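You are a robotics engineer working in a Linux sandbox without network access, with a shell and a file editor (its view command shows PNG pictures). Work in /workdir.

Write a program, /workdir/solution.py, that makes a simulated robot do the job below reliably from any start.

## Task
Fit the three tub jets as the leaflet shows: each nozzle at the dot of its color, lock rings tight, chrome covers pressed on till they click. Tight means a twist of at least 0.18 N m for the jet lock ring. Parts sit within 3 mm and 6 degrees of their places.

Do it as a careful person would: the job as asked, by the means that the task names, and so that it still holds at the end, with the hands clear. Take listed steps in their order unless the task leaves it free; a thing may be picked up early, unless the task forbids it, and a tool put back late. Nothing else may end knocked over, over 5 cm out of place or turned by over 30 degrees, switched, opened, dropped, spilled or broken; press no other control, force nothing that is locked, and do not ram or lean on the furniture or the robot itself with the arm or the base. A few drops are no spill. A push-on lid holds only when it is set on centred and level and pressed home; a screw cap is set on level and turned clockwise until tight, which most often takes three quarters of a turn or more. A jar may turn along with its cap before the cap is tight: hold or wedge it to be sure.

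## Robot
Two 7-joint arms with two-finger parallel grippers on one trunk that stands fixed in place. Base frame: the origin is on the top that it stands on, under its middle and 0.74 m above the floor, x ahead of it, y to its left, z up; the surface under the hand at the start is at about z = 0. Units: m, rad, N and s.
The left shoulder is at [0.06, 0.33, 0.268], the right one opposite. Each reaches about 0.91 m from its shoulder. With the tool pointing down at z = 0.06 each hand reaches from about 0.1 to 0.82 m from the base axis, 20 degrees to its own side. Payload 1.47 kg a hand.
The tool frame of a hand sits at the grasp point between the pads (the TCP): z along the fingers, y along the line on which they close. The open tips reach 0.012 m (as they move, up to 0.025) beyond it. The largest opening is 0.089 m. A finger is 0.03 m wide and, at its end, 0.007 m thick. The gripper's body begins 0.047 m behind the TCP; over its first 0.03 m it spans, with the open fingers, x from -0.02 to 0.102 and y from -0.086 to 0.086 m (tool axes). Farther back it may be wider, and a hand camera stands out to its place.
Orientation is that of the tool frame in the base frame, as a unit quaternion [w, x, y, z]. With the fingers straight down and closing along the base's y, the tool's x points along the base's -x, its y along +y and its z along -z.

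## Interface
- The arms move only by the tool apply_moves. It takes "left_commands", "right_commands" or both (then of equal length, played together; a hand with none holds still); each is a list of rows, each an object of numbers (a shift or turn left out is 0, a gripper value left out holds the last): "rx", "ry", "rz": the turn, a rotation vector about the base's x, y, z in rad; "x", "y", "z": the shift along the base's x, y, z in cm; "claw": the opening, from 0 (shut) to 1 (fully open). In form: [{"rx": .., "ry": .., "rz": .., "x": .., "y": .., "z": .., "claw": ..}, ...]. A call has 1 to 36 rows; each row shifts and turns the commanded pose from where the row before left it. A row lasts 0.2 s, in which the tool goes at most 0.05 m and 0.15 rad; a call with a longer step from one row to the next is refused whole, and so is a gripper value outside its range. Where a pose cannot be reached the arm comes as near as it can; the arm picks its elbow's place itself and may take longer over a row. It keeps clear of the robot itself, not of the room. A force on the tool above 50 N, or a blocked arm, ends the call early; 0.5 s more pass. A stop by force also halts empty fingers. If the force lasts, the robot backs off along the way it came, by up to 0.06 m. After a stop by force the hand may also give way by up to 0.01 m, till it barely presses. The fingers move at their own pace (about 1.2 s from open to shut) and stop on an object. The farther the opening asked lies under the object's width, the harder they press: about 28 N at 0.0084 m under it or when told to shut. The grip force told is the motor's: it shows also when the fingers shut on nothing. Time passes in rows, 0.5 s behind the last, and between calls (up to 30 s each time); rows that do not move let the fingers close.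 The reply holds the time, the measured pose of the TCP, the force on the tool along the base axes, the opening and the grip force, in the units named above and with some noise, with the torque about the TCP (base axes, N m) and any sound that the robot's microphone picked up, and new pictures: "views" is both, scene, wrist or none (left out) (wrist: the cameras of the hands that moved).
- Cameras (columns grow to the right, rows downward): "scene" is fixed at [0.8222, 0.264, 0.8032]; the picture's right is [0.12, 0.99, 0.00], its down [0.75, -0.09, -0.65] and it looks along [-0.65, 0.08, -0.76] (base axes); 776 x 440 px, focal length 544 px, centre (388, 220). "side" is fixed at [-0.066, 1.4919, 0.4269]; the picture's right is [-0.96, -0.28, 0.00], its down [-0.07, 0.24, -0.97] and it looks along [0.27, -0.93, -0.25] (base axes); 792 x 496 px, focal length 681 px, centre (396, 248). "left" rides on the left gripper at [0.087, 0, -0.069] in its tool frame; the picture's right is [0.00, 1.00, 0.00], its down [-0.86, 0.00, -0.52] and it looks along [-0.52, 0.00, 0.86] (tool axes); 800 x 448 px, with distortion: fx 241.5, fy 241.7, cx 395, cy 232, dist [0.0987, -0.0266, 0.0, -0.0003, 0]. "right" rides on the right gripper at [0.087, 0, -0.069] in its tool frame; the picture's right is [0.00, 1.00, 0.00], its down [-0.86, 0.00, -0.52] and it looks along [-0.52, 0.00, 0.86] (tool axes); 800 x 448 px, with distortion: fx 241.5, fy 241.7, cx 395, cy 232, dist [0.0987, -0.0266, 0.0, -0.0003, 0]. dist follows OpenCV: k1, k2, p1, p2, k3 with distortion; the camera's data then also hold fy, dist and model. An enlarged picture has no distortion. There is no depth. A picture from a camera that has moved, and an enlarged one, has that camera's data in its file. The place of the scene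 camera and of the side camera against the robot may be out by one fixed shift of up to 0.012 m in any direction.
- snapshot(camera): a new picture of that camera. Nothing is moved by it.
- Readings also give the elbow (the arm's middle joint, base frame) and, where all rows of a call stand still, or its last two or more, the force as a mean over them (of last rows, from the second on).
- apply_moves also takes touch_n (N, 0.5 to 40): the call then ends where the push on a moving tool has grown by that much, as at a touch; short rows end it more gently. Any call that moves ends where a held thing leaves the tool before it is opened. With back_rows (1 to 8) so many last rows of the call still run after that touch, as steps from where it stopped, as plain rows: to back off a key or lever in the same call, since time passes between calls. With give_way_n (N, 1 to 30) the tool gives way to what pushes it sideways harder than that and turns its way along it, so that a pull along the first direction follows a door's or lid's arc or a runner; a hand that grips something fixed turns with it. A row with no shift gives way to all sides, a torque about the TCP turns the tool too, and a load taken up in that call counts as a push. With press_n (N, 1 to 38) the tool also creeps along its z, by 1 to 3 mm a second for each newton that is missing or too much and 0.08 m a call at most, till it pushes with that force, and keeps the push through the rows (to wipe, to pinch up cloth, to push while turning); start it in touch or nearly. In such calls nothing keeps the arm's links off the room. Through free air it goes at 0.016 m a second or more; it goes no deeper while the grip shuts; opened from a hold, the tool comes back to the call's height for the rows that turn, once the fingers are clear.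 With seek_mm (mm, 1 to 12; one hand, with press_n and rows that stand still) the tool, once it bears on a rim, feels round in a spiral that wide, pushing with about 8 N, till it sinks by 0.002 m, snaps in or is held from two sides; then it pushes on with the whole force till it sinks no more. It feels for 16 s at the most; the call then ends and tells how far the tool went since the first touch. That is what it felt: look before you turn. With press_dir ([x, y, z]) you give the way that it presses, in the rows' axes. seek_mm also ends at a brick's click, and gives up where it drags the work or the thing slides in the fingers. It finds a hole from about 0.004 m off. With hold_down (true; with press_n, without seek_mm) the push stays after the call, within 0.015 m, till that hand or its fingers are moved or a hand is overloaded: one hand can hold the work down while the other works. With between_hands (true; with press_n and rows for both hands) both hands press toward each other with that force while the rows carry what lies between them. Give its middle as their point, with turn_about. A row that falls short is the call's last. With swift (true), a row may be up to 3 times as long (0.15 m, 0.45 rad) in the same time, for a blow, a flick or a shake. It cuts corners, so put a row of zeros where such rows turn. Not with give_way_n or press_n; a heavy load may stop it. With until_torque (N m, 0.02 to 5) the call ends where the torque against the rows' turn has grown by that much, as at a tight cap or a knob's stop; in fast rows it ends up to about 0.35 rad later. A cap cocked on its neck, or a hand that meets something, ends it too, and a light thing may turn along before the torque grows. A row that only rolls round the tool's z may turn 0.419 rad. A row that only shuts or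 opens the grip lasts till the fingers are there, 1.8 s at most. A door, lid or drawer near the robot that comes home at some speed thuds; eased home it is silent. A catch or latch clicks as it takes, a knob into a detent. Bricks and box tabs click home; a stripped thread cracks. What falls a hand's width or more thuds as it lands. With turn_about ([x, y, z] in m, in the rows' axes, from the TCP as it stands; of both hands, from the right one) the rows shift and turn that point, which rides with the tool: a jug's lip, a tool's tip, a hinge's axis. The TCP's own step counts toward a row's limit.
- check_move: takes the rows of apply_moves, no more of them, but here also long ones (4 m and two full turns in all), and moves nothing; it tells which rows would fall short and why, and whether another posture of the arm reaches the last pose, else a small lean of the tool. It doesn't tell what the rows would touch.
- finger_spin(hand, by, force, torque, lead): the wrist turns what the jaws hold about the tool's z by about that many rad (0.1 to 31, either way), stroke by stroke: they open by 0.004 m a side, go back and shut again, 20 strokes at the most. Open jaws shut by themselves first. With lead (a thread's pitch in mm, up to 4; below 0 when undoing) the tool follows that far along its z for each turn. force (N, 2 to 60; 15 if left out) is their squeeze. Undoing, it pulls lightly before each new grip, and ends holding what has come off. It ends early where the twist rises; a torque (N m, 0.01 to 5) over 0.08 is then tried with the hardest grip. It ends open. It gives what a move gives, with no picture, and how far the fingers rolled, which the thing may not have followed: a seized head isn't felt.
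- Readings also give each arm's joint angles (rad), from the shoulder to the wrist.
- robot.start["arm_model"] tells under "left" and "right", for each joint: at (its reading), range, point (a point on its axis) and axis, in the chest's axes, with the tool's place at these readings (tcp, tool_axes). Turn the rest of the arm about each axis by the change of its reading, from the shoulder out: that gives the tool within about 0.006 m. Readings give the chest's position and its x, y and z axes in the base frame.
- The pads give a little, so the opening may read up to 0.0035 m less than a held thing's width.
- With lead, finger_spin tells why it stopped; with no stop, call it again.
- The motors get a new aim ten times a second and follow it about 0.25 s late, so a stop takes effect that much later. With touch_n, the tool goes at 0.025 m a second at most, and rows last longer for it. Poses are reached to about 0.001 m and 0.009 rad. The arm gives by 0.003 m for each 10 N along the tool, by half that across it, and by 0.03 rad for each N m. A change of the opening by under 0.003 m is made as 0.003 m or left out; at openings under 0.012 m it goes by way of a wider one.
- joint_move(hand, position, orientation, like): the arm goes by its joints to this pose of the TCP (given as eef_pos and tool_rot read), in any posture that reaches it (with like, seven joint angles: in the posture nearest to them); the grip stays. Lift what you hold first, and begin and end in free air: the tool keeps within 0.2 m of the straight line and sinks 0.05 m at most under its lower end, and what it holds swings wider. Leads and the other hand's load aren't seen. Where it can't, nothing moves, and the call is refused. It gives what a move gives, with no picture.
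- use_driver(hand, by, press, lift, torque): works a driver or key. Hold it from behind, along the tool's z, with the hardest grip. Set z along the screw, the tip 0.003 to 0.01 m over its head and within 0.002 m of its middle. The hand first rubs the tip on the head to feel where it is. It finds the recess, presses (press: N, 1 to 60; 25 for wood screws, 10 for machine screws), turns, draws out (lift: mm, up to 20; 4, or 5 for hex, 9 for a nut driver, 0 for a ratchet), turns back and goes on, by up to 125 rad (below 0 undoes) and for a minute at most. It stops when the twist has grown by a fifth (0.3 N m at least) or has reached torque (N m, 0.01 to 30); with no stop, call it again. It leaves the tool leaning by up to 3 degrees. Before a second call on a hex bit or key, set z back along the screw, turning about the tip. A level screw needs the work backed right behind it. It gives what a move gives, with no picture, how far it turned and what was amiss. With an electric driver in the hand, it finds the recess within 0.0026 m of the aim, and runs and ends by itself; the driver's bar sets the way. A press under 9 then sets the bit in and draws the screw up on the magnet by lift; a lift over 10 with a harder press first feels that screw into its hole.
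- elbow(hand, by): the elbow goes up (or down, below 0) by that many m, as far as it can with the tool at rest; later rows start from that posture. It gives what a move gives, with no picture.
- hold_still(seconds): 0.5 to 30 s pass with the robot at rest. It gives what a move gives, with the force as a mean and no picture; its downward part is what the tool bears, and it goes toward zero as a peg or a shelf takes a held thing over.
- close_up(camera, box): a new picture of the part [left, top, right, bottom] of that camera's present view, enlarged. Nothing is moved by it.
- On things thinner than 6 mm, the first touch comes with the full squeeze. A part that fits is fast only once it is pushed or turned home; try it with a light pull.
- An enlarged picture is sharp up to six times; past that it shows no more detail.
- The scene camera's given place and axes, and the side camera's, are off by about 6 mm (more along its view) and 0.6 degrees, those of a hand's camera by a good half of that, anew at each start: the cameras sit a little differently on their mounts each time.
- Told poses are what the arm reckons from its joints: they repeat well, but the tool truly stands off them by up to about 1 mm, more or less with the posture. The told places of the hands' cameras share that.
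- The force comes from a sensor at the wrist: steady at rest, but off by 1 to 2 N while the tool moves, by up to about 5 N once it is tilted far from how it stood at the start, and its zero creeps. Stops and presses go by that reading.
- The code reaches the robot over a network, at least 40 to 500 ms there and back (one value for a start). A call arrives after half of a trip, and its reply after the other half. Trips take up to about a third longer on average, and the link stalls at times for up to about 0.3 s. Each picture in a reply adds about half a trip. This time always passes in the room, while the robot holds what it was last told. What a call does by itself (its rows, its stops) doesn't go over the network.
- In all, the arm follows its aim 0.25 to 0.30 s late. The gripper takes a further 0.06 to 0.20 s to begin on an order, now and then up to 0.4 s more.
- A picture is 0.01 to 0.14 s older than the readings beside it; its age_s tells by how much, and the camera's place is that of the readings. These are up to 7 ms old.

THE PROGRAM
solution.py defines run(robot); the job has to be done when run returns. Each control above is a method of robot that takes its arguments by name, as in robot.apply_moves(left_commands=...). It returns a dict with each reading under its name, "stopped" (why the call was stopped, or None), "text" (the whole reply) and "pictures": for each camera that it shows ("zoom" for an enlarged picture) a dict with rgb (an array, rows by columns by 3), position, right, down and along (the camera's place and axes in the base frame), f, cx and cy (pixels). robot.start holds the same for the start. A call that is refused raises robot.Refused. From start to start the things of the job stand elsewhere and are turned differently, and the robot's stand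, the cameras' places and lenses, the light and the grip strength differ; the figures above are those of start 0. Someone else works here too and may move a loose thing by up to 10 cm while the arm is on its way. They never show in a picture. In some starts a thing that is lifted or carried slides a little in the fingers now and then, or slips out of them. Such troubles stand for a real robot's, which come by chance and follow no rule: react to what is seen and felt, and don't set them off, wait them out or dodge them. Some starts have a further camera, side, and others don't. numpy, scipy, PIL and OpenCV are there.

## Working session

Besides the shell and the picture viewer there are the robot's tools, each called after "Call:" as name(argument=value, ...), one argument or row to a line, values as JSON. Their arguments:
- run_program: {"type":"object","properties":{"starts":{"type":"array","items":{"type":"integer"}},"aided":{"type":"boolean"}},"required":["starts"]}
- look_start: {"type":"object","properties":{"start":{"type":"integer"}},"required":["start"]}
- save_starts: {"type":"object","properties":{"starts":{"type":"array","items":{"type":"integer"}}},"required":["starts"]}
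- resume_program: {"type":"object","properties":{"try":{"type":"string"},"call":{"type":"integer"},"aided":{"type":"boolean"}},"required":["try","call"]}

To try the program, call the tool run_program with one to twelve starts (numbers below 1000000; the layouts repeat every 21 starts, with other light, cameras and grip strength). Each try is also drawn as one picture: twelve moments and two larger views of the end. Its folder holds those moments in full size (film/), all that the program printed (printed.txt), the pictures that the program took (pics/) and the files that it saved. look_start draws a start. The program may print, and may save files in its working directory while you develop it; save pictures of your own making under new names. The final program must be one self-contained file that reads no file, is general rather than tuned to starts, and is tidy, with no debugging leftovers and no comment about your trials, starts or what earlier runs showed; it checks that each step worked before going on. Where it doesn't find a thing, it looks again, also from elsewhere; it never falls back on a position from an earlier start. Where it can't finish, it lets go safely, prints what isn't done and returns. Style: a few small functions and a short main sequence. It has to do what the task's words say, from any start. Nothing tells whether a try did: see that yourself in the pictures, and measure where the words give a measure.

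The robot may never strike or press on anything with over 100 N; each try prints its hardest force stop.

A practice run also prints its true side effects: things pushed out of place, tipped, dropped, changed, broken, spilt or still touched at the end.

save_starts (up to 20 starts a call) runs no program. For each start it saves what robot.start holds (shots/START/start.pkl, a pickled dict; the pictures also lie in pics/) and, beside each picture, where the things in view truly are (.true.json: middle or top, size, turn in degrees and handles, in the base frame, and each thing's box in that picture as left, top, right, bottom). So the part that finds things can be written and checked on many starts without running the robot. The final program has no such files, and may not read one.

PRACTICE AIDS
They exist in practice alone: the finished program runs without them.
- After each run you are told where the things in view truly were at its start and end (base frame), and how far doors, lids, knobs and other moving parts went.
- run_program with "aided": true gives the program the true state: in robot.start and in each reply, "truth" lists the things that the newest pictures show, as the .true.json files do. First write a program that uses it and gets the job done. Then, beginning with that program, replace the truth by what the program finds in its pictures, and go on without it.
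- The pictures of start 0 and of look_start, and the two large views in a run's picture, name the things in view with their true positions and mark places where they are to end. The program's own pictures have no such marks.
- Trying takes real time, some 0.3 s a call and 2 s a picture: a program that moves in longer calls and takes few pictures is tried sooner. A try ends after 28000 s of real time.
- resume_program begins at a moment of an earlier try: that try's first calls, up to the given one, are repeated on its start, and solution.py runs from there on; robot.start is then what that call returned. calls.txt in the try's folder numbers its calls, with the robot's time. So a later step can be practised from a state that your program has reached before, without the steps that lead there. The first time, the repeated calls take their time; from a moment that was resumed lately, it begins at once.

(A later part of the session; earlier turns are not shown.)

Call:
run_program(
  starts=[88,89,90,91,92,93,94,95,96,97,98,99],
)

```text
start 88: the program ran to its end; ended at 953 s after 456 calls; force stops 0; side effects: none; picture: runs/043_start88/film.png
truly, at the start (base frame, m): blue jet nozzle middle [0.317, 0.634, 0.035], turned -142.0 degrees; jet gasket middle [0.213, 0.135, 0.017], turned -90.0 degrees; yellow jet nozzle middle [0.226, 0.596, 0.035], turned -45.0 degrees; jet gasket middle [0.258, 0.05, 0.017], turned -90.0 degrees; grey jet nozzle middle [0.307, 0.58, 0.035], turned 31.0 degrees; jet gasket middle [0.303, 0.135, 0.017], turned -90.0 degrees; jet lock ring middle [0.403, 0.6, 0.015], turned -90.0 degrees; chrome jet cover middle [0.375, 0.293, 0.021], turned 8.0 degrees; jet lock ring middle [0.412, 0.516, 0.015], turned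 -90.0 degrees; chrome jet cover middle [0.431, 0.133, 0.021], turned -157.0 degrees; jet lock ring middle [0.403, 0.43, 0.015], turned -90.0 degrees; chrome jet cover middle [0.41, 0.042, 0.021], turned -21.0 degrees; tub jets leaflet middle [0.6, 0.35, 0.133], turned -90.0 degrees; jet panel middle [0.253, 0.35, 0.039], turned -90.0 degrees; tub jets board middle [0.328, 0.35, 0.007], turned -90.0 degrees; teal pajama top middle [0.31, -0.228, 0.022], its own corners (two of the hem, then the upper outer ends) [[0.333, -0.279, 0.003], [0.304, -0.224, 0.002], [0.372, -0.196, 0.001], [0.195, -0.272, 0.002]], the middle of its top edge [0.275, -0.183, 0.002], 22% lying open
truly, at the end (base frame, m): blue jet nozzle middle [0.252, 0.451, 0.067], turned -113.0 degrees; jet gasket middle [0.253, 0.25, 0.059], turned -56.0 degrees; yellow jet nozzle middle [0.253, 0.35, 0.067], turned -53.0 degrees; jet gasket middle [0.253, 0.451, 0.059], turned 0.0 degrees; grey jet nozzle middle [0.253, 0.25, 0.067], turned 1.0 degrees; jet gasket middle [0.254, 0.351, 0.059], turned -28.0 degrees; jet lock ring middle [0.253, 0.451, 0.069], turned -61.0 degrees; chrome jet cover middle [0.253, 0.251, 0.071], turned 41.0 degrees; jet lock ring middle [0.253, 0.351, 0.069], turned -77.0 degrees; chrome jet cover middle [0.253, 0.351, 0.071], turned -76.0 degrees; jet lock ring middle [0.253, 0.251, 0.069], turned -24.0 degrees; chrome jet cover middle [0.253, 0.451, 0.071], turned 97.0 degrees; jet panel middle [0.253, 0.351, 0.039], turned -90.0 degrees; tub jets board middle [0.328, 0.35, 0.007], turned -90.0 degrees; teal pajama top middle [0.31, -0.228, 0.022], its own corners (two of the hem, then the upper outer ends) [[0.333, -0.279, 0.003], [0.304, -0.224, 0.002], [0.372, -0.196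, 0.001], [0.195, -0.272, 0.002]], the middle of its top edge [0.275, -0.183, 0.002], 22% lying open; tub jets leaflet middle [0.6, 0.35, 0.133], turned -90.0 degrees

start 89: the program ran to its end; ended at 1091 s after 458 calls; force stops 0; side effects: none; picture: runs/043_start89/film.png
truly, at the start (base frame, m): blue jet nozzle middle [0.236, 0.649, 0.035], turned -67.0 degrees; jet gasket middle [0.213, 0.135, 0.017], turned -90.0 degrees; yellow jet nozzle middle [0.164, 0.572, 0.035], turned -150.0 degrees; jet gasket middle [0.258, 0.05, 0.017], turned -90.0 degrees; grey jet nozzle middle [0.259, 0.581, 0.035], turned -176.0 degrees; jet gasket middle [0.303, 0.135, 0.017], turned -90.0 degrees; jet lock ring middle [0.403, 0.6, 0.015], turned -90.0 degrees; chrome jet cover middle [0.435, 0.303, 0.021], turned 44.0 degrees; jet lock ring middle [0.434, 0.529, 0.015], turned -137.0 degrees; chrome jet cover middle [0.371, 0.196, 0.021], turned -175.0 degrees; jet lock ring middle [0.418, 0.398, 0.015], turned -91.0 degrees; chrome jet cover middle [0.417, 0.079, 0.021], turned -155.0 degrees; tub jets leaflet middle [0.601, 0.352, 0.133], turned -90.0 degrees; tub jets board middle [0.328, 0.35, 0.007], turned -90.0 degrees; jet panel middle [0.253, 0.35, 0.039], turned -90.0 degrees; teal pajama top middle [0.31, -0.228, 0.022], its own corners (two of the hem, then the upper outer ends) [[0.333, -0.279, 0.003], [0.304, -0.224, 0.002], [0.372, -0.196, 0.001], [0.195, -0.272, 0.002]], the middle of its top edge [0.275, -0.183, 0.002], 22% lying open
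truly, at the end (base frame, m): blue jet nozzle middle [0.251, 0.451, 0.067], turned -47.0 degrees; jet gasket middle [0.252, 0.452, 0.059], turned -1.0 degrees; yellow jet nozzle middle [0.252, 0.351, 0.067], turned -166.0 degrees; jet gasket middle [0.254, 0.252, 0.059], turned -55.0 degrees; grey jet nozzle middle [0.253, 0.252, 0.067], turned 159.0 degrees; jet gasket middle [0.253, 0.352, 0.059], turned -27.0 degrees; jet lock ring middle [0.253, 0.252, 0.069], turned -115.0 degrees; chrome jet cover middle [0.251, 0.452, 0.071], turned 173.0 degrees; jet lock ring middle [0.252, 0.352, 0.069], turned -150.0 degrees; chrome jet cover middle [0.253, 0.352, 0.071], turned -104.0 degrees; jet lock ring middle [0.251, 0.452, 0.069], turned -32.0 degrees; chrome jet cover middle [0.253, 0.252, 0.071], turned -91.0 degrees; jet panel middle [0.252, 0.352, 0.039], turned -89.0 degrees; tub jets board middle [0.328, 0.35, 0.007], turned -90.0 degrees; teal pajama top middle [0.31, -0.228, 0.022], its own corners (two of the hem, then the upper outer ends) [[0.333, -0.279, 0.003], [0.304, -0.224, 0.002], [0.372, -0.196, 0.001], [0.195, -0.272, 0.002]], the middle of its top edge [0.275, -0.183, 0.002], 22% lying open; tub jets leaflet middle [0.601, 0.352, 0.133], turned -90.0 degrees

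start 90: the program ran to its end; ended at 1173 s after 460 calls; force stops 0; side effects: none; picture: runs/043_start90/film.png
truly, at the start (base frame, m): blue jet nozzle middle [0.195, 0.656, 0.035], turned 29.0 degrees; jet gasket middle [0.213, 0.135, 0.017], turned -90.0 degrees; yellow jet nozzle middle [0.108, 0.438, 0.028], turned 43.0 degrees; jet gasket middle [0.258, 0.05, 0.017], turned -90.0 degrees; grey jet nozzle middle [0.196, 0.564, 0.035], turned -50.0 degrees; jet gasket middle [0.303, 0.135, 0.017], turned -90.0 degrees; jet lock ring middle [0.403, 0.6, 0.015], turned -90.0 degrees; chrome jet cover middle [0.403, 0.28, 0.021], turned -90.0 degrees; jet lock ring middle [0.368, 0.53, 0.015], turned 172.0 degrees; chrome jet cover middle [0.403, 0.19, 0.021], turned -90.0 degrees; jet lock ring middle [0.361, 0.404, 0.015], turned 3.0 degrees; chrome jet cover middle [0.378, 0.075, 0.021], turned -137.0 degrees; teal pajama top middle [0.31, -0.228, 0.022], its own corners (two of the hem, then the upper outer ends) [[0.333, -0.279, 0.003], [0.304, -0.224, 0.002], [0.372, -0.196, 0.001], [0.195, -0.272, 0.002]], the middle of its top edge [0.275, -0.183, 0.002], 22% lying open; jet panel middle [0.253, 0.35, 0.039], turned -90.0 degrees
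truly, at the end (base frame, m): blue jet nozzle middle [0.252, 0.45, 0.067], turned 35.0 degrees; jet gasket middle [0.253, 0.451, 0.059], turned -1.0 degrees; yellow jet nozzle middle [0.252, 0.351, 0.067], turned 25.0 degrees; jet gasket middle [0.252, 0.25, 0.059], turned -56.0 degrees; grey jet nozzle middle [0.252, 0.25, 0.067], turned -86.0 degrees; jet gasket middle [0.253, 0.351, 0.059], turned -27.0 degrees; jet lock ring middle [0.252, 0.25, 0.069], turned -108.0 degrees; chrome jet cover middle [0.252, 0.45, 0.071], turned -2.0 degrees; jet lock ring middle [0.252, 0.35, 0.069], turned -177.0 degrees; chrome jet cover middle [0.252, 0.35, 0.071], turned -83.0 degrees; jet lock ring middle [0.252, 0.45, 0.069], turned 34.0 degrees; chrome jet cover middle [0.252, 0.25, 0.071], turned -73.0 degrees; jet panel middle [0.252, 0.35, 0.039], turned -90.0 degrees; tub jets board middle [0.328, 0.35, 0.007], turned -90.0 degrees; teal pajama top middle [0.31, -0.228, 0.022], its own corners (two of the hem, then the upper outer ends) [[0.333, -0.279, 0.003], [0.304, -0.224, 0.002], [0.372, -0.196, 0.001], [0.195, -0.272, 0.002]], the middle of its top edge [0.275, -0.183, 0.002], 22% lying open; tub jets leaflet middle [0.6, 0.35, 0.133], turned -90.0 degrees

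start 91: the program ran to its end; ended at 967 s after 430 calls; force stops 0; side effects: none; picture: runs/043_start91/film.png
truly, at the start (base frame, m): blue jet nozzle middle [0.265, 0.509, 0.035], turned -124.0 degrees; jet gasket middle [0.213, 0.035, 0.017], turned -90.0 degrees; yellow jet nozzle middle [0.162, 0.489, 0.035], turned -63.0 degrees; jet gasket middle [0.258, -0.05, 0.017], turned -90.0 degrees; grey jet nozzle middle [0.211, 0.467, 0.035], turned -109.0 degrees; jet gasket middle [0.303, 0.035, 0.017], turned -90.0 degrees; jet lock ring middle [0.377, 0.488, 0.015], turned -156.0 degrees; chrome jet cover middle [0.376, 0.196, 0.021], turned -10.0 degrees; jet lock ring middle [0.437, 0.411, 0.015], turned -94.0 degrees; chrome jet cover middle [0.383, 0.093, 0.021], turned -73.0 degrees; jet lock ring middle [0.384, 0.319, 0.015], turned -47.0 degrees; chrome jet cover middle [0.444, -0.059, 0.021], turned 70.0 degrees; jet panel middle [0.253, 0.25, 0.039], turned -90.0 degrees; tub jets leaflet middle [0.6, 0.25, 0.133], turned -90.0 degrees; tub jets board middle [0.328, 0.25, 0.007], turned -90.0 degrees
truly, at the end (base frame, m): blue jet nozzle middle [0.252, 0.35, 0.067], turned -112.0 degrees; jet gasket middle [0.253, 0.15, 0.06], turned -87.0 degrees; yellow jet nozzle middle [0.252, 0.251, 0.067], turned -101.0 degrees; jet gasket middle [0.252, 0.351, 0.059], turned -27.0 degrees; grey jet nozzle middle [0.252, 0.15, 0.067], turned -112.0 degrees; jet gasket middle [0.253, 0.25, 0.06], turned -67.0 degrees; jet lock ring middle [0.252, 0.35, 0.069], turned -144.0 degrees; chrome jet cover middle [0.252, 0.15, 0.071], turned 13.0 degrees; jet lock ring middle [0.252, 0.25, 0.069], turned -114.0 degrees; chrome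 jet cover middle [0.252, 0.25, 0.071], turned -10.0 degrees; jet lock ring middle [0.252, 0.15, 0.069], turned -47.0 degrees; chrome jet cover middle [0.252, 0.35, 0.071], turned 173.0 degrees; jet panel middle [0.252, 0.25, 0.039], turned -90.0 degrees; tub jets board middle [0.328, 0.25, 0.007], turned -90.0 degrees; teal pajama top middle [0.31, -0.328, 0.022], its own corners (two of the hem, then the upper outer ends) [[0.333, -0.379, 0.003], [0.304, -0.324, 0.002], [0.372, -0.296, 0.001], [0.195, -0.372, 0.002]], the middle of its top edge [0.275, -0.283, 0.002], 22% lying open; tub jets leaflet middle [0.6, 0.25, 0.133], turned -90.0 degrees

start 92: the program ran to its end; ended at 964 s after 448 calls; force stops 0; side effects: none; picture: runs/043_start92/film.png
truly, at the start (base frame, m): blue jet nozzle middle [0.307, 0.684, 0.035], turned 100.0 degrees; jet gasket middle [0.213, 0.135, 0.017], turned -90.0 degrees; yellow jet nozzle middle [0.163, 0.539, 0.035], turned 91.0 degrees; jet gasket middle [0.258, 0.05, 0.017], turned -90.0 degrees; grey jet nozzle middle [0.222, 0.581, 0.035], turned 129.0 degrees; jet gasket middle [0.303, 0.135, 0.017], turned -90.0 degrees; jet lock ring middle [0.437, 0.602, 0.015], turned 68.0 degrees; chrome jet cover middle [0.403, 0.28, 0.021], turned -90.0 degrees; jet lock ring middle [0.376, 0.523, 0.015], turned 127.0 degrees; chrome jet cover middle [0.425, 0.196, 0.021], turned -104.0 degrees; jet lock ring middle [0.403, 0.43, 0.015], turned -90.0 degrees; chrome jet cover middle [0.422, 0.045, 0.021], turned 31.0 degrees; teal pajama top middle [0.31, -0.228, 0.022], its own corners (two of the hem, then the upper outer ends) [[0.333, -0.279, 0.003], [0.304, -0.224, 0.002], [0.372, -0.196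, 0.001], [0.195, -0.272, 0.002]], the middle of its top edge [0.275, -0.183, 0.002], 22% lying open; tub jets leaflet middle [0.6, 0.35, 0.133], turned -90.0 degrees; folded pajama top middle [0.577, -0.264, 0.031], turned 1.0 degrees; folded pajama top middle [0.576, -0.256, 0.01], turned -1.0 degrees
truly, at the end (base frame, m): blue jet nozzle middle [0.253, 0.449, 0.067], turned 120.0 degrees; jet gasket middle [0.254, 0.25, 0.059], turned -56.0 degrees; yellow jet nozzle middle [0.252, 0.35, 0.067], turned 83.0 degrees; jet gasket middle [0.254, 0.451, 0.059], turned -1.0 degrees; grey jet nozzle middle [0.253, 0.25, 0.067], turned 91.0 degrees; jet gasket middle [0.254, 0.35, 0.059], turned -30.0 degrees; jet lock ring middle [0.253, 0.45, 0.069], turned 97.0 degrees; chrome jet cover middle [0.253, 0.25, 0.071], turned -47.0 degrees; jet lock ring middle [0.253, 0.35, 0.069], turned 138.0 degrees; chrome jet cover middle [0.253, 0.35, 0.071], turned 4.0 degrees; jet lock ring middle [0.253, 0.25, 0.07], turned -86.0 degrees; chrome jet cover middle [0.253, 0.45, 0.071], turned 149.0 degrees; jet panel middle [0.253, 0.35, 0.039], turned -90.0 degrees; tub jets board middle [0.328, 0.35, 0.007], turned -90.0 degrees; teal pajama top middle [0.31, -0.228, 0.022], its own corners (two of the hem, then the upper outer ends) [[0.333, -0.279, 0.003], [0.304, -0.224, 0.002], [0.372, -0.196, 0.001], [0.195, -0.272, 0.002]], the middle of its top edge [0.275, -0.183, 0.002], 22% lying open; tub jets leaflet middle [0.6, 0.35, 0.133], turned -90.0 degrees

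start 93: the program ran to its end; ended at 1040 s after 494 calls; force stops 0; side effects: none; picture: runs/043_start93/film.png
truly, at the start (base frame, m): blue jet nozzle middle [0.181, 0.778, 0.028], turned -10.0 degrees; jet gasket middle [0.213, 0.135, 0.017], turned -90.0 degrees; yellow jet nozzle middle [0.235, 0.56, 0.035], turned 1.0 degrees; jet gasket middle [0.258, 0.05, 0.017], turned -90.0 degrees; grey jet nozzle middle [0.33, 0.559, 0.035], turned 42.0 degrees; jet gasket middle [0.303, 0.135, 0.017], turned -90.0 degrees; jet lock ring middle [0.403, 0.6, 0.015], turned -90.0 degrees; chrome jet cover middle [0.403, 0.28, 0.021], turned -90.0 degrees; jet lock ring middle [0.397, 0.525, 0.015], turned 56.0 degrees; chrome jet cover middle [0.405, 0.211, 0.021], turned 0.0 degrees; jet lock ring middle [0.419, 0.447, 0.015], turned 5.0 degrees; chrome jet cover middle [0.374, 0.11, 0.021], turned 5.0 degrees; teal pajama top middle [0.31, -0.228, 0.022], its own corners (two of the hem, then the upper outer ends) [[0.333, -0.279, 0.003], [0.304, -0.224, 0.002], [0.372, -0.196, 0.001], [0.195, -0.272, 0.002]], the middle of its top edge [0.275, -0.183, 0.002], 22% lying open
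truly, at the end (base frame, m): blue jet nozzle middle [0.253, 0.45, 0.067], turned -34.0 degrees; jet gasket middle [0.253, 0.451, 0.059], turned -1.0 degrees; yellow jet nozzle middle [0.251, 0.35, 0.067], turned 5.0 degrees; jet gasket middle [0.251, 0.249, 0.059], turned -55.0 degrees; grey jet nozzle middle [0.251, 0.25, 0.067], turned 25.0 degrees; jet gasket middle [0.253, 0.35, 0.059], turned -27.0 degrees; jet lock ring middle [0.251, 0.25, 0.069], turned -112.0 degrees; chrome jet cover middle [0.253, 0.45, 0.071], turned 50.0 degrees; jet lock ring middle [0.252, 0.45, 0.069], turned 90.0 degrees; chrome jet cover middle [0.252, 0.35, 0.071], turned 72.0 degrees; jet lock ring middle [0.252, 0.35, 0.069], turned 32.0 degrees; chrome jet cover middle [0.251, 0.25, 0.071], turned 59.0 degrees; jet panel middle [0.252, 0.35, 0.039], turned -90.0 degrees; tub jets board middle [0.328, 0.35, 0.007], turned -90.0 degrees; teal pajama top middle [0.31, -0.228, 0.022], its own corners (two of the hem, then the upper outer ends) [[0.333, -0.279, 0.003], [0.304, -0.224, 0.002], [0.372, -0.196, 0.001], [0.195, -0.272, 0.002]], the middle of its top edge [0.275, -0.183, 0.002], 22% lying open; tub jets leaflet middle [0.6, 0.35, 0.133], turned -90.0 degrees

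start 94: the program ran to its end; ended at 968 s after 434 calls; force stops 0; side effects: none; picture: runs/043_start94/film.png
truly, at the start (base frame, m): blue jet nozzle middle [0.164, 0.739, 0.028], turned -111.0 degrees; jet gasket middle [0.213, 0.135, 0.017], turned -90.0 degrees; yellow jet nozzle middle [0.107, 0.557, 0.028], turned -152.0 degrees; jet gasket middle [0.258, 0.05, 0.017], turned -90.0 degrees; grey jet nozzle middle [0.287, 0.582, 0.035], turned -81.0 degrees; jet gasket middle [0.303, 0.135, 0.017], turned -90.0 degrees; jet lock ring middle [0.365, 0.585, 0.015], turned 28.0 degrees; chrome jet cover middle [0.396, 0.29, 0.021], turned -96.0 degrees; jet lock ring middle [0.403, 0.515, 0.015], turned -90.0 degrees; chrome jet cover middle [0.442, 0.181, 0.021], turned -150.0 degrees; jet lock ring middle [0.403, 0.43, 0.015], turned -90.0 degrees; chrome jet cover middle [0.403, 0.1, 0.021], turned -90.0 degrees; tub jets leaflet middle [0.6, 0.35, 0.133], turned -90.0 degrees; jet panel middle [0.253, 0.35, 0.039], turned -90.0 degrees; tub jets board middle [0.328, 0.35, 0.007], turned -90.0 degrees; teal pajama top middle [0.31, -0.228, 0.022], its own corners (two of the hem, then the upper outer ends) [[0.333, -0.279, 0.003], [0.304, -0.224, 0.002], [0.372, -0.196, 0.001], [0.195, -0.272, 0.002]], the middle of its top edge [0.275, -0.183, 0.002], 22% lying open
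truly, at the end (base frame, m): blue jet nozzle middle [0.253, 0.45, 0.067], turned -112.0 degrees; jet gasket middle [0.253, 0.25, 0.06], turned -67.0 degrees; yellow jet nozzle middle [0.253, 0.35, 0.067], turned -180.0 degrees; jet gasket middle [0.253, 0.451, 0.06], turned -1.0 degrees; grey jet nozzle middle [0.253, 0.251, 0.067], turned -110.0 degrees; jet gasket middle [0.254, 0.351, 0.059], turned -28.0 degrees; jet lock ring middle [0.253, 0.45, 0.069], turned 63.0 degrees; chrome jet cover middle [0.253, 0.25, 0.071], turned -63.0 degrees; jet lock ring middle [0.253, 0.35, 0.069], turned -78.0 degrees; chrome jet cover middle [0.253, 0.35, 0.071], turned -49.0 degrees; jet lock ring middle [0.253, 0.25, 0.069], turned -87.0 degrees; chrome jet cover middle [0.253, 0.451, 0.071], turned 18.0 degrees; jet panel middle [0.253, 0.35, 0.039], turned -90.0 degrees; tub jets board middle [0.328, 0.35, 0.007], turned -90.0 degrees; teal pajama top middle [0.31, -0.228, 0.022], its own corners (two of the hem, then the upper outer ends) [[0.333, -0.279, 0.003], [0.304, -0.224, 0.002], [0.372, -0.196, 0.001], [0.195, -0.272, 0.002]], the middle of its top edge [0.275, -0.183, 0.002], 22% lying open; tub jets leaflet middle [0.6, 0.35, 0.133], turned -90.0 degrees

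start 95: the program ran to its end; ended at 1922 s after 898 calls; force stops 0; side effects: none; picture: runs/043_start95/film.png
truly, at the start (base frame, m): blue jet nozzle middle [0.296, 0.672, 0.035], turned -23.0 degrees; jet gasket middle [0.213, 0.135, 0.017], turned -90.0 degrees; yellow jet nozzle middle [0.189, 0.574, 0.035], turned -44.0 degrees; jet gasket middle [0.258, 0.05, 0.017], turned -90.0 degrees; grey jet nozzle middle [0.267, 0.553, 0.035], turned -107.0 degrees; jet gasket middle [0.303, 0.135, 0.017], turned -90.0 degrees; jet lock ring middle [0.403, 0.6, 0.015], turned -90.0 degrees; chrome jet cover middle [0.428, 0.305, 0.021], turned -72.0 degrees; jet lock ring middle [0.386, 0.494, 0.015], turned 78.0 degrees; chrome jet cover middle [0.386, 0.219, 0.021], turned 160.0 degrees; jet lock ring middle [0.364, 0.4, 0.015], turned -175.0 degrees; chrome jet cover middle [0.428, 0.032, 0.021], turned 96.0 degrees; jet panel middle [0.253, 0.35, 0.039], turned -90.0 degrees; tub jets board middle [0.328, 0.35, 0.007], turned -90.0 degrees; tub jets leaflet middle [0.6, 0.35, 0.133], turned -90.0 degrees; teal pajama top middle [0.31, -0.228, 0.022], its own corners (two of the hem, then the upper outer ends) [[0.333, -0.279, 0.003], [0.304, -0.224, 0.002], [0.372, -0.196, 0.001], [0.195, -0.272, 0.002]], the middle of its top edge [0.275, -0.183, 0.002], 22% lying open
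truly, at the end (base frame, m): blue jet nozzle middle [0.253, 0.45, 0.067], turned -8.0 degrees; jet gasket middle [0.253, 0.25, 0.059], turned -67.0 degrees; yellow jet nozzle middle [0.253, 0.35, 0.067], turned -49.0 degrees; jet gasket middle [0.254, 0.451, 0.06], turned -1.0 degrees; grey jet nozzle middle [0.253, 0.25, 0.067], turned -143.0 degrees; jet gasket middle [0.253, 0.35, 0.059], turned -39.0 degrees; jet lock ring middle [0.253, 0.35, 0.069], turned -88.0 degrees; chrome jet cover middle [0.253, 0.35, 0.071], turned 19.0 degrees; jet lock ring middle [0.253, 0.25, 0.069], turned 68.0 degrees; chrome jet cover middle [0.253, 0.25, 0.071], turned -157.0 degrees; jet lock ring middle [0.32, 0.32, 0.015], turned -172.0 degrees; chrome jet cover middle [0.428, 0.032, 0.021], turned 96.0 degrees; jet panel middle [0.253, 0.35, 0.039], turned -90.0 degrees; tub jets board middle [0.328, 0.35, 0.007], turned -90.0 degrees; teal pajama top middle [0.31, -0.228, 0.022], its own corners (two of the hem, then the upper outer ends) [[0.333, -0.279, 0.003], [0.304, -0.224, 0.002], [0.372, -0.196, 0.001], [0.195, -0.272, 0.002]], the middle of its top edge [0.275, -0.183, 0.002], 22% lying open; tub jets leaflet middle [0.6, 0.35, 0.133], turned -90.0 degrees
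Not done on the blue jet: lock ring, cover.

start 96: the program ran to its end; ended at 1075 s after 460 calls; force stops 0; side effects: none; picture: runs/043_start96/film.png
truly, at the start (base frame, m): blue jet nozzle middle [0.234, 0.638, 0.035], turned -11.0 degrees; jet gasket middle [0.213, 0.135, 0.017], turned -90.0 degrees; yellow jet nozzle middle [0.109, 0.53, 0.028], turned 115.0 degrees; jet gasket middle [0.258, 0.05, 0.017], turned -90.0 degrees; grey jet nozzle middle [0.26, 0.584, 0.035], turned 103.0 degrees; jet gasket middle [0.303, 0.135, 0.017], turned -90.0 degrees; jet lock ring middle [0.403, 0.6, 0.015], turned -90.0 degrees; chrome jet cover middle [0.376, 0.296, 0.021], turned 8.0 degrees; jet lock ring middle [0.403, 0.515, 0.015], turned -90.0 degrees; chrome jet cover middle [0.403, 0.19, 0.021], turned -90.0 degrees; jet lock ring middle [0.421, 0.426, 0.015], turned -24.0 degrees; chrome jet cover middle [0.379, 0.08, 0.021], turned -117.0 degrees; jet panel middle [0.253, 0.35, 0.039], turned -90.0 degrees; tub jets board middle [0.328, 0.35, 0.007], turned -90.0 degrees; tub jets leaflet middle [0.604, 0.346, 0.133], turned -90.0 degrees; teal pajama top middle [0.31, -0.228, 0.022], its own corners (two of the hem, then the upper outer ends) [[0.333, -0.279, 0.003], [0.304, -0.224, 0.002], [0.372, -0.196, 0.001], [0.195, -0.272, 0.002]], the middle of its top edge [0.275, -0.183, 0.002], 22% lying open
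truly, at the end (base frame, m): blue jet nozzle middle [0.253, 0.451, 0.067], turned 8.0 degrees; jet gasket middle [0.253, 0.25, 0.059], turned -56.0 degrees; yellow jet nozzle middle [0.252, 0.351, 0.067], turned 86.0 degrees; jet gasket middle [0.253, 0.451, 0.059], turned -1.0 degrees; grey jet nozzle middle [0.253, 0.25, 0.067], turned 78.0 degrees; jet gasket middle [0.253, 0.351, 0.059], turned -27.0 degrees; jet lock ring middle [0.253, 0.45, 0.069], turned -63.0 degrees; chrome jet cover middle [0.253, 0.25, 0.071], turned 40.0 degrees; jet lock ring middle [0.253, 0.35, 0.069], turned -77.0 degrees; chrome jet cover middle [0.253, 0.351, 0.071], turned -19.0 degrees; jet lock ring middle [0.253, 0.25, 0.069], turned -22.0 degrees; chrome jet cover middle [0.253, 0.45, 0.071], turned 1.0 degrees; jet panel middle [0.253, 0.35, 0.039], turned -90.0 degrees; tub jets board middle [0.328, 0.35, 0.007], turned -90.0 degrees; teal pajama top middle [0.31, -0.228, 0.022], its own corners (two of the hem, then the upper outer ends) [[0.333, -0.279, 0.003], [0.304, -0.224, 0.002], [0.372, -0.196, 0.001], [0.195, -0.272, 0.002]], the middle of its top edge [0.275, -0.183, 0.002], 22% lying open; tub jets leaflet middle [0.604, 0.346, 0.133], turned -90.0 degrees

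start 97: the program ran to its end; ended at 987 s after 471 calls; force stops 0; side effects: none; picture: runs/043_start97/film.png
truly, at the start (base frame, m): blue jet nozzle middle [0.234, 0.646, 0.035], turned 127.0 degrees; jet gasket middle [0.213, 0.135, 0.017], turned -90.0 degrees; yellow jet nozzle middle [0.109, 0.558, 0.028], turned -89.0 degrees; jet gasket middle [0.258, 0.05, 0.017], turned -90.0 degrees; grey jet nozzle middle [0.328, 0.585, 0.035], turned 27.0 degrees; jet gasket middle [0.303, 0.135, 0.017], turned -90.0 degrees; jet lock ring middle [0.421, 0.59, 0.015], turned 90.0 degrees; chrome jet cover middle [0.43, 0.279, 0.021], turned -73.0 degrees; jet lock ring middle [0.403, 0.515, 0.015], turned -90.0 degrees; chrome jet cover middle [0.374, 0.197, 0.021], turned 3.0 degrees; jet lock ring middle [0.403, 0.43, 0.015], turned -90.0 degrees; chrome jet cover middle [0.422, 0.053, 0.021], turned 3.0 degrees; jet panel middle [0.253, 0.35, 0.039], turned -90.0 degrees; tub jets board middle [0.328, 0.35, 0.007], turned -90.0 degrees; tub jets leaflet middle [0.6, 0.35, 0.133], turned -90.0 degrees; teal pajama top middle [0.31, -0.228, 0.022], its own corners (two of the hem, then the upper outer ends) [[0.333, -0.279, 0.003], [0.304, -0.224, 0.002], [0.372, -0.196, 0.001], [0.195, -0.272, 0.002]], the middle of its top edge [0.275, -0.183, 0.002], 22% lying open
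truly, at the end (base frame, m): blue jet nozzle middle [0.252, 0.451, 0.067], turned 146.0 degrees; jet gasket middle [0.253, 0.25, 0.059], turned -55.0 degrees; yellow jet nozzle middle [0.253, 0.35, 0.067], turned -117.0 degrees; jet gasket middle [0.253, 0.451, 0.059], turned -1.0 degrees; grey jet nozzle middle [0.252, 0.25, 0.067], turned 11.0 degrees; jet gasket middle [0.253, 0.35, 0.059], turned -28.0 degrees; jet lock ring middle [0.252, 0.45, 0.069], turned 124.0 degrees; chrome jet cover middle [0.253, 0.35, 0.071], turned 18.0 degrees; jet lock ring middle [0.252, 0.35, 0.069], turned -79.0 degrees; chrome jet cover middle [0.253, 0.25, 0.071], turned 48.0 degrees; jet lock ring middle [0.252, 0.25, 0.069], turned -95.0 degrees; chrome jet cover middle [0.252, 0.45, 0.071], turned 120.0 degrees; jet panel middle [0.252, 0.35, 0.039], turned -90.0 degrees; tub jets board middle [0.328, 0.35, 0.007], turned -90.0 degrees; teal pajama top middle [0.31, -0.228, 0.022], its own corners (two of the hem, then the upper outer ends) [[0.333, -0.279, 0.003], [0.304, -0.224, 0.002], [0.372, -0.196, 0.001], [0.195, -0.272, 0.002]], the middle of its top edge [0.275, -0.183, 0.002], 22% lying open; tub jets leaflet middle [0.6, 0.35, 0.133], turned -90.0 degrees

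start 98: the program ran to its end; ended at 1130 s after 506 calls; force stops 0; side effects: none; picture: runs/043_start98/film.png
truly, at the start (base frame, m): blue jet nozzle middle [0.248, 0.692, 0.035], turned 112.0 degrees; jet gasket middle [0.213, 0.135, 0.017], turned -90.0 degrees; yellow jet nozzle middle [0.107, 0.585, 0.014], turned -93.0 degrees; jet gasket middle [0.258, 0.05, 0.017], turned -90.0 degrees; grey jet nozzle middle [0.266, 0.567, 0.035], turned -2.0 degrees; jet gasket middle [0.303, 0.135, 0.017], turned -90.0 degrees; jet lock ring middle [0.403, 0.6, 0.015], turned -90.0 degrees; chrome jet cover middle [0.403, 0.28, 0.021], turned -90.0 degrees; jet lock ring middle [0.418, 0.534, 0.015], turned -81.0 degrees; chrome jet cover middle [0.394, 0.197, 0.021], turned -4.0 degrees; jet lock ring middle [0.361, 0.439, 0.015], turned 137.0 degrees; chrome jet cover middle [0.386, 0.098, 0.021], turned 3.0 degrees; teal pajama top middle [0.31, -0.228, 0.022], its own corners (two of the hem, then the upper outer ends) [[0.333, -0.279, 0.003], [0.304, -0.224, 0.002], [0.372, -0.196, 0.001], [0.195, -0.272, 0.002]], the middle of its top edge [0.275, -0.183, 0.002], 22% lying open; jet panel middle [0.253, 0.35, 0.039], turned -90.0 degrees; tub jets board middle [0.328, 0.35, 0.007], turned -90.0 degrees; tub jets leaflet middle [0.6, 0.35, 0.133], turned -90.0 degrees
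truly, at the end (base frame, m): blue jet nozzle middle [0.252, 0.45, 0.067], turned 130.0 degrees; jet gasket middle [0.253, 0.451, 0.059], turned -1.0 degrees; yellow jet nozzle middle [0.252, 0.351, 0.067], turned -60.0 degrees; jet gasket middle [0.253, 0.351, 0.059], turned -28.0 degrees; grey jet nozzle middle [0.252, 0.25, 0.067], turned -28.0 degrees; jet gasket middle [0.253, 0.25, 0.059], turned -56.0 degrees; jet lock ring middle [0.252, 0.35, 0.069], turned -87.0 degrees; chrome jet cover middle [0.253, 0.351, 0.071], turned -101.0 degrees; jet lock ring middle [0.252, 0.25, 0.069], turned -136.0 degrees; chrome jet cover middle [0.252, 0.451, 0.071], turned 93.0 degrees; jet lock ring middle [0.252, 0.45, 0.069], turned -170.0 degrees; chrome jet cover middle [0.252, 0.25, 0.071], turned 66.0 degrees; jet panel middle [0.252, 0.35, 0.039], turned -90.0 degrees; tub jets board middle [0.328, 0.35, 0.007], turned -90.0 degrees; teal pajama top middle [0.31, -0.228, 0.022], its own corners (two of the hem, then the upper outer ends) [[0.333, -0.279, 0.003], [0.304, -0.224, 0.002], [0.372, -0.196, 0.001], [0.195, -0.272, 0.002]], the middle of its top edge [0.275, -0.183, 0.002], 22% lying open; tub jets leaflet middle [0.6, 0.35, 0.133], turned -90.0 degrees

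start 99: the program ran to its end; ended at 931 s after 454 calls; force stops 0; side effects: none; picture: runs/043_start99/film.png
truly, at the start (base frame, m): blue jet nozzle middle [0.32, 0.528, 0.035], turned -47.0 degrees; jet gasket middle [0.213, 0.035, 0.017], turned -90.0 degrees; yellow jet nozzle middle [0.2, 0.477, 0.035], turned -173.0 degrees; jet gasket middle [0.258, -0.05, 0.017], turned -90.0 degrees; grey jet nozzle middle [0.271, 0.44, 0.035], turned -104.0 degrees; jet gasket middle [0.303, 0.035, 0.017], turned -90.0 degrees; jet lock ring middle [0.403, 0.5, 0.015], turned -90.0 degrees; chrome jet cover middle [0.425, 0.201, 0.021], turned -53.0 degrees; jet lock ring middle [0.434, 0.416, 0.015], turned 14.0 degrees; chrome jet cover middle [0.375, 0.075, 0.021], turned 79.0 degrees; jet lock ring middle [0.41, 0.301, 0.015], turned -1.0 degrees; chrome jet cover middle [0.434, -0.01, 0.021], turned 75.0 degrees; jet panel middle [0.253, 0.25, 0.039], turned -90.0 degrees; tub jets leaflet middle [0.6, 0.25, 0.133], turned -90.0 degrees; tub jets board middle [0.328, 0.25, 0.007], turned -90.0 degrees
truly, at the end (base frame, m): blue jet nozzle middle [0.253, 0.35, 0.067], turned -36.0 degrees; jet gasket middle [0.253, 0.351, 0.059], turned -38.0 degrees; yellow jet nozzle middle [0.253, 0.25, 0.067], turned 160.0 degrees; jet gasket middle [0.253, 0.15, 0.059], turned -77.0 degrees; grey jet nozzle middle [0.253, 0.151, 0.067], turned 168.0 degrees; jet gasket middle [0.253, 0.25, 0.059], turned -67.0 degrees; jet lock ring middle [0.253, 0.151, 0.069], turned -125.0 degrees; chrome jet cover middle [0.252, 0.351, 0.071], turned 28.0 degrees; jet lock ring middle [0.253, 0.251, 0.069], turned -12.0 degrees; chrome jet cover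 middle [0.253, 0.251, 0.071], turned 143.0 degrees; jet lock ring middle [0.252, 0.351, 0.069], turned 42.0 degrees; chrome jet cover middle [0.253, 0.151, 0.071], turned 118.0 degrees; jet panel middle [0.253, 0.251, 0.039], turned -90.0 degrees; tub jets board middle [0.328, 0.25, 0.007], turned -90.0 degrees; teal pajama top middle [0.31, -0.328, 0.022], its own corners (two of the hem, then the upper outer ends) [[0.333, -0.379, 0.003], [0.304, -0.324, 0.002], [0.372, -0.296, 0.001], [0.195, -0.372, 0.002]], the middle of its top edge [0.275, -0.283, 0.002], 22% lying open; tub jets leaflet middle [0.6, 0.25, 0.133], turned -90.0 degrees
```

```bash
cd /workdir; md5sum solution.py dev/solution_final.py runs/042_start95/solution.py runs/043_start95/solution.py; ls runs/043_start95; python3 dev/sum.py 043 | cut -c1-500
```

```text
0d972ef2b6e90d06857cea7293314636  solution.py
ddc87e472433225425bb56d9bf1505f7  dev/solution_final.py
ddc87e472433225425bb56d9bf1505f7  runs/042_start95/solution.py
0d972ef2b6e90d06857cea7293314636  runs/043_start95/solution.py
calls.txt
film
film.png
log.txt
pics
printed.txt
solution.py
043_start88 953.0s | @0: scanx10 | grey ring@233: takex2 | yellow cover@387: scanx6
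043_start89 1090.6s | @0: scanx5 | blue nozzle@27: easex2 | grey nozzle@80: easex2 | yellow gasket@148: centrex1 | grey cover@422: scanx4
043_start90 1172.5s | @0: scanx5 | yellow gasket@143: centrex1 | yellow cover@387: takex2
043_start91 966.7s | @0: scanx5 | yellow nozzle@52: easex2
043_start92 963.7s | @0: scanx11 | grey nozzle@39: easex2 | yellow cover@380: takex2 snap, popx1
043_start93 1040.1s | @0: scanx7 | blue nozzle@32: takex2 | blue gasket@127: centrex1 | grey gasket@231: centrex1 | grey ring@360: takex2
043_start94 967.8s | @0: scanx10 | blue nozzle@88: easex2
043_start95 1922.1s | @0: scanx15 | grey gasket@123: centrex1 | grey ring@266: takex2 | blue ring@347: scanx71 takex12 FAILEDx1 | blue ring@574: scanx90 takex12 FAILEDx1
043_start96 1075.2s | @0: scanx7 | grey nozzle@31: easex2 | yellow gasket@149: centrex1 | grey ring@253: takex2
043_start97 987.0s | @0: scanx10 | yellow nozzle@63: easex2 | grey gasket@117: centrex1 | blue cover@429: scanx7
043_start98 1130.1s | @0: scanx5 | yellow nozzle@78: stand_upx2 takex3 put_downx2 easex2 | grey gasket@183: centrex1 | blue cover@398: takex2 | yellow cover@470: scanx4
043_start99 931.2s | blue gasket@100: scanx5 centrex1
```

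View /workdir/runs/043_start95/film.png

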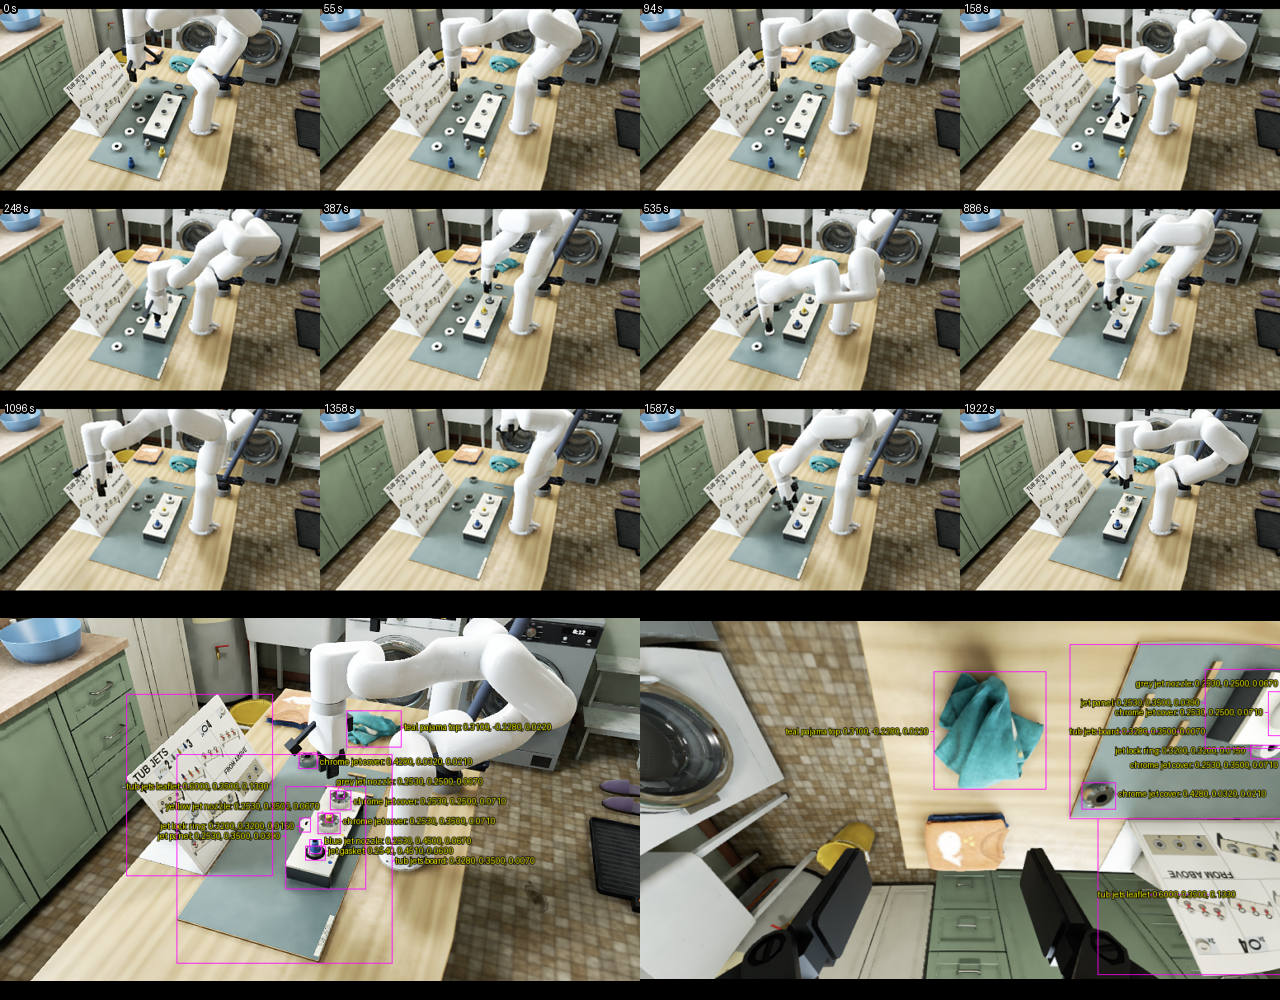

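```bash
cd /workdir && awk '$1>=258 && $1<=285' runs/043_start95/log.txt | cut -c1-230 | head -50; echo ......; awk '$1>=346 && $1<=410' runs/043_start95/log.txt | cut -c1-230 | head -100
```

```text
261 [ 499.8]   apply 20 p=[253.8 450.1  86.3] w=0.0396 ff=0.2 F=[0.2, -0.3, 1.8] Tz=0.0 row 15: touch 
261 [ 499.8]   press (gasket, 20, 0.8000) -> 0.0006
266 [ 511.0]   apply 20 p=[253.3 450.6  86.2] w=0.0391 ff=0.0 F=[-0.4, -0.4, 2.9] Tz=-0.01 row 16: touch 
266 [ 511.0]   press (gasket, 20, -0.8000) -> 0.0005
266 [ 511.0] mount -> True
266 [ 511.0] mount grey lock ring
269 [ 514.6]   picture #48
269 [ 514.6]   scan 0.3s <lock ring  [364.  400.1   8.7] ax=[0. 0. 1.] s=0.81> <lock ring  [386.3 493.3   8.6] ax=[0. 0. 1.] s=0.79> <cover  [427.1 305.2   7.3] ax=[0. 0. 1.] s=0.38>
270 [ 514.6]   best_grip  -> (0.1745, 0)
270 [ 514.6]   take <lock ring  [364.  400.1   8.7] ax=[0. 0. 1.] s=0.81> 0.1745 0
272 [ 522.8]     apply 5 p=[363.8 400.2  76.9] w=0.0583 ff=0.1 F=[0.1, 0.4, -0.1] Tz=0.0  
273 [ 522.8]     picture #49
273 [ 522.8]     fit <lock ring  [362.  399.6  -1.2] ax=[0. 0. 1.] s=0.01> moved [-2.1 -0.5 -9.9]
273 [ 522.8]   take -> None
276 [ 526.6]   picture #50
276 [ 526.6]   scan 0.3s <lock ring  [386.  494.2   8.7] ax=[0. 0. 1.] s=0.82> <lock ring  [403.3 599.4   8.8] ax=[0. 0. 1.] s=0.73>
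277 [ 526.6]   best_grip  -> (0.5236, 0)
277 [ 526.6]   take <lock ring  [386.  494.2   8.7] ax=[0. 0. 1.] s=0.82> 0.5236 0
279 [ 534.7]     apply 5 p=[386.4 494.1  77.4] w=0.0583 ff=0.1 F=[0.1, 0.2, -0.2] Tz=0.0  
280 [ 534.7]     picture #51
280 [ 534.7]     fit <lock ring  [385.9 494.    6.9] ax=[0. 0. 1.] s=0.77> moved [-0.1 -0.2 -1.8]
282 [ 539.9]     apply 5 p=[386.1 493.8  32.4] w=0.0583 ff=0.0 F=[0.0, 0.2, -0.4] Tz=0.0  
283 [ 542.1]     apply  p=[386.1 493.7  32.5] w=0.0475 ff=27.1 F=[0.0, 0.4, -0.1] Tz=0.0  
285 [ 544.8]   take -> <lock ring  [385.9 494.    6.9] ax=[0. 0. 1.] s=0.77>
285 [ 544.8]   set_on grey <lock ring  [385.9 494.    6.9] ax=[0. 0. 1.] s=0.77> 0
......
347 [ 809.9]   apply 4 p=[252.9 350.  102.1] w=0.0236 ff=0.1 F=[0.1, 0.2, 0.3] Tz=-0.02 row 12: touch 
347 [ 809.9]   press (lock ring) -> 0.0011
347 [ 809.9] mount -> True
347 [ 809.9] mount blue lock ring
350 [ 814.4]   picture #58
350 [ 814.4]   scan 0.3s 
352 [ 817.0]   picture #59
352 [ 817.0]   scan 0.3s 
354 [ 819.9]   picture #60
354 [ 819.9]   scan 0.3s 
356 [ 823.3]   picture #61
356 [ 823.3]   scan 0.5s <lock ring  [320.6 321.    9. ] ax=[0. 0. 1.] s=0.68> <cover  [385.4 219.6   6.9] ax=[0. 0. 1.] s=0.35>
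358 [ 826.1]   picture #62
358 [ 826.1]   scan 0.3s <lock ring  [320.3 320.    8.6] ax=[0. 0. 1.] s=0.74>
359 [ 826.1]   best_grip  -> (0.0000, 0)
359 [ 826.1]   take <lock ring  [320.3 320.    8.6] ax=[0. 0. 1.] s=0.74> 0.0000 0
361 [ 834.2]     apply 5 p=[320.8 319.8  78.6] w=0.058 ff=0.0 F=[-0.6, -0.1, 2.8] Tz=0.01  
362 [ 834.2]     picture #63
362 [ 834.2]     fit <lock ring  [319.6 319.8   6.9] ax=[0. 0. 1.] s=0.72> moved [-0.7 -0.2 -1.6]
364 [ 837.2]     apply 5 p=[319.7 319.7  78.5] w=0.0576 ff=0.0 F=[0.5, 0.8, 0.6] Tz=-0.02 row 2: touch 
364 [ 837.2]   take -> None
367 [ 840.5]   picture #64
367 [ 840.5]   scan 0.5s <lock ring  [320.5 319.7   9.6] ax=[0. 0. 1.] s=0.72> <cover  [385.5 219.3   7.6] ax=[0. 0. 1.] s=0.44>
369 [ 842.8]   picture #65
369 [ 842.8]   scan 0.3s <lock ring  [320.1 319.6   8.7] ax=[0. 0. 1.] s=0.75>
370 [ 842.8]   best_grip  -> (0.0000, -0.3000)
370 [ 842.8]   take <lock ring  [320.1 319.6   8.7] ax=[0. 0. 1.] s=0.75> 0.0000 -0.3000
372 [ 851.2]     apply 5 p=[327.  319.9  79.7] w=0.0576 ff=0.0 F=[-0.1, 0.3, -0.2] Tz=0.0  
373 [ 851.2]     picture #66
373 [ 851.2]     fit <lock ring  [319.7 319.6   7.1] ax=[0. 0. 1.] s=0.71> moved [-0.4 -0.1 -1.6]
375 [ 854.5]     apply 5 p=[326.6 319.8  73.7] w=0.0576 ff=0.1 F=[0.0, 0.0, 0.7] Tz=0.0 row 4: touch 
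375 [ 854.5]   take -> None
378 [ 858.0]   picture #67
378 [ 858.0]   scan 0.4s <lock ring  [320.7 319.6   9.3] ax=[0. 0. 1.] s=0.71> <cover  [385.7 219.3   7.7] ax=[0. 0. 1.] s=0.44>
380 [ 860.3]   picture #68
380 [ 860.3]   scan 0.3s <lock ring  [320.  319.7   8.9] ax=[0. 0. 1.] s=0.73>
381 [ 860.3]   best_grip  -> (0.0000, 0)
381 [ 860.3]   take <lock ring  [320.  319.7   8.9] ax=[0. 0. 1.] s=0.73> 0.0000 0
383 [ 868.4]     apply 5 p=[320.5 319.8  79.9] w=0.0576 ff=0.1 F=[0.0, 0.3, -0.4] Tz=-0.03  
384 [ 868.4]     picture #69
384 [ 868.4]     fit <lock ring  [319.6 319.7   6.7] ax=[0. 0. 1.] s=0.72> moved [-0.3 -0.  -2.2]
386 [ 871.5]     apply 5 p=[319.6 319.4  78.7] w=0.0576 ff=0.0 F=[-0.2, 0.3, 0.4] Tz=-0.03 row 3: touch 
386 [ 871.5]   take -> None
389 [ 874.8]   picture #70
389 [ 874.8]   scan 0.5s <cover  [385.6 219.1   7.6] ax=[0. 0. 1.] s=0.44> <lock ring  [320.7 319.6  10.2] ax=[0. 0. 1.] s=0.70>
391 [ 877.1]   picture #71
391 [ 877.1]   scan 0.3s <lock ring  [320.4 319.4   9.9] ax=[0. 0. 1.] s=0.74>
392 [ 877.1]   best_grip  -> (5.9341, 0)
392 [ 877.1]   take <lock ring  [320.4 319.4   9.9] ax=[0. 0. 1.] s=0.74> 5.9341 0
394 [ 885.5]     apply 5 p=[320.5 319.5  79.4] w=0.0576 ff=0.0 F=[0.0, 0.2, -0.5] Tz=-0.02  
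395 [ 885.5]     picture #72
395 [ 885.5]     fit <lock ring  [319.8 319.5   7.3] ax=[0. 0. 1.] s=0.78> moved [-0.6  0.1 -2.6]
397 [ 888.5]     apply 5 p=[320.6 319.1  78.7] w=0.058 ff=0.0 F=[-0.1, 0.1, 0.4] Tz=-0.03 row 2: touch 
397 [ 888.5]   take -> None
400 [ 891.8]   picture #73
400 [ 891.8]   scan 0.4s <lock ring  [320.4 319.5   9.8] ax=[0. 0. 1.] s=0.71> <cover  [385.3 219.2   8.1] ax=[0. 0. 1.] s=0.45>
402 [ 894.1]   picture #74
402 [ 894.1]   scan 0.4s <lock ring  [320.  319.6   8.6] ax=[0. 0. 1.] s=0.71>
404 [ 896.8]   picture #75
404 [ 896.8]   scan 0.4s <lock ring  [320.5 321.1   8.4] ax=[0. 0. 1.] s=0.67> <cover  [385.8 221.6   9.1] ax=[0. 0. 1.] s=0.35>
406 [ 899.9]   picture #76
406 [ 899.9]   scan 0.4s <cover  [428.2 304.5   7.1] ax=[0. 0. 1.] s=0.55> <cover  [386.  219.1   6.8] ax=[0. 0. 1.] s=0.52> <lock ring  [321.4 318.5   9.9] ax=[0. 0. 1.] s=0.66>
408 [ 902.8]   picture #77
408 [ 902.8]   scan 0.3s <cover  [428.5 305.5   6.7] ax=[0. 0. 1.] s=0.56>
410 [ 907.4]   picture #78
410 [ 907.4]   scan 0.3s 
```

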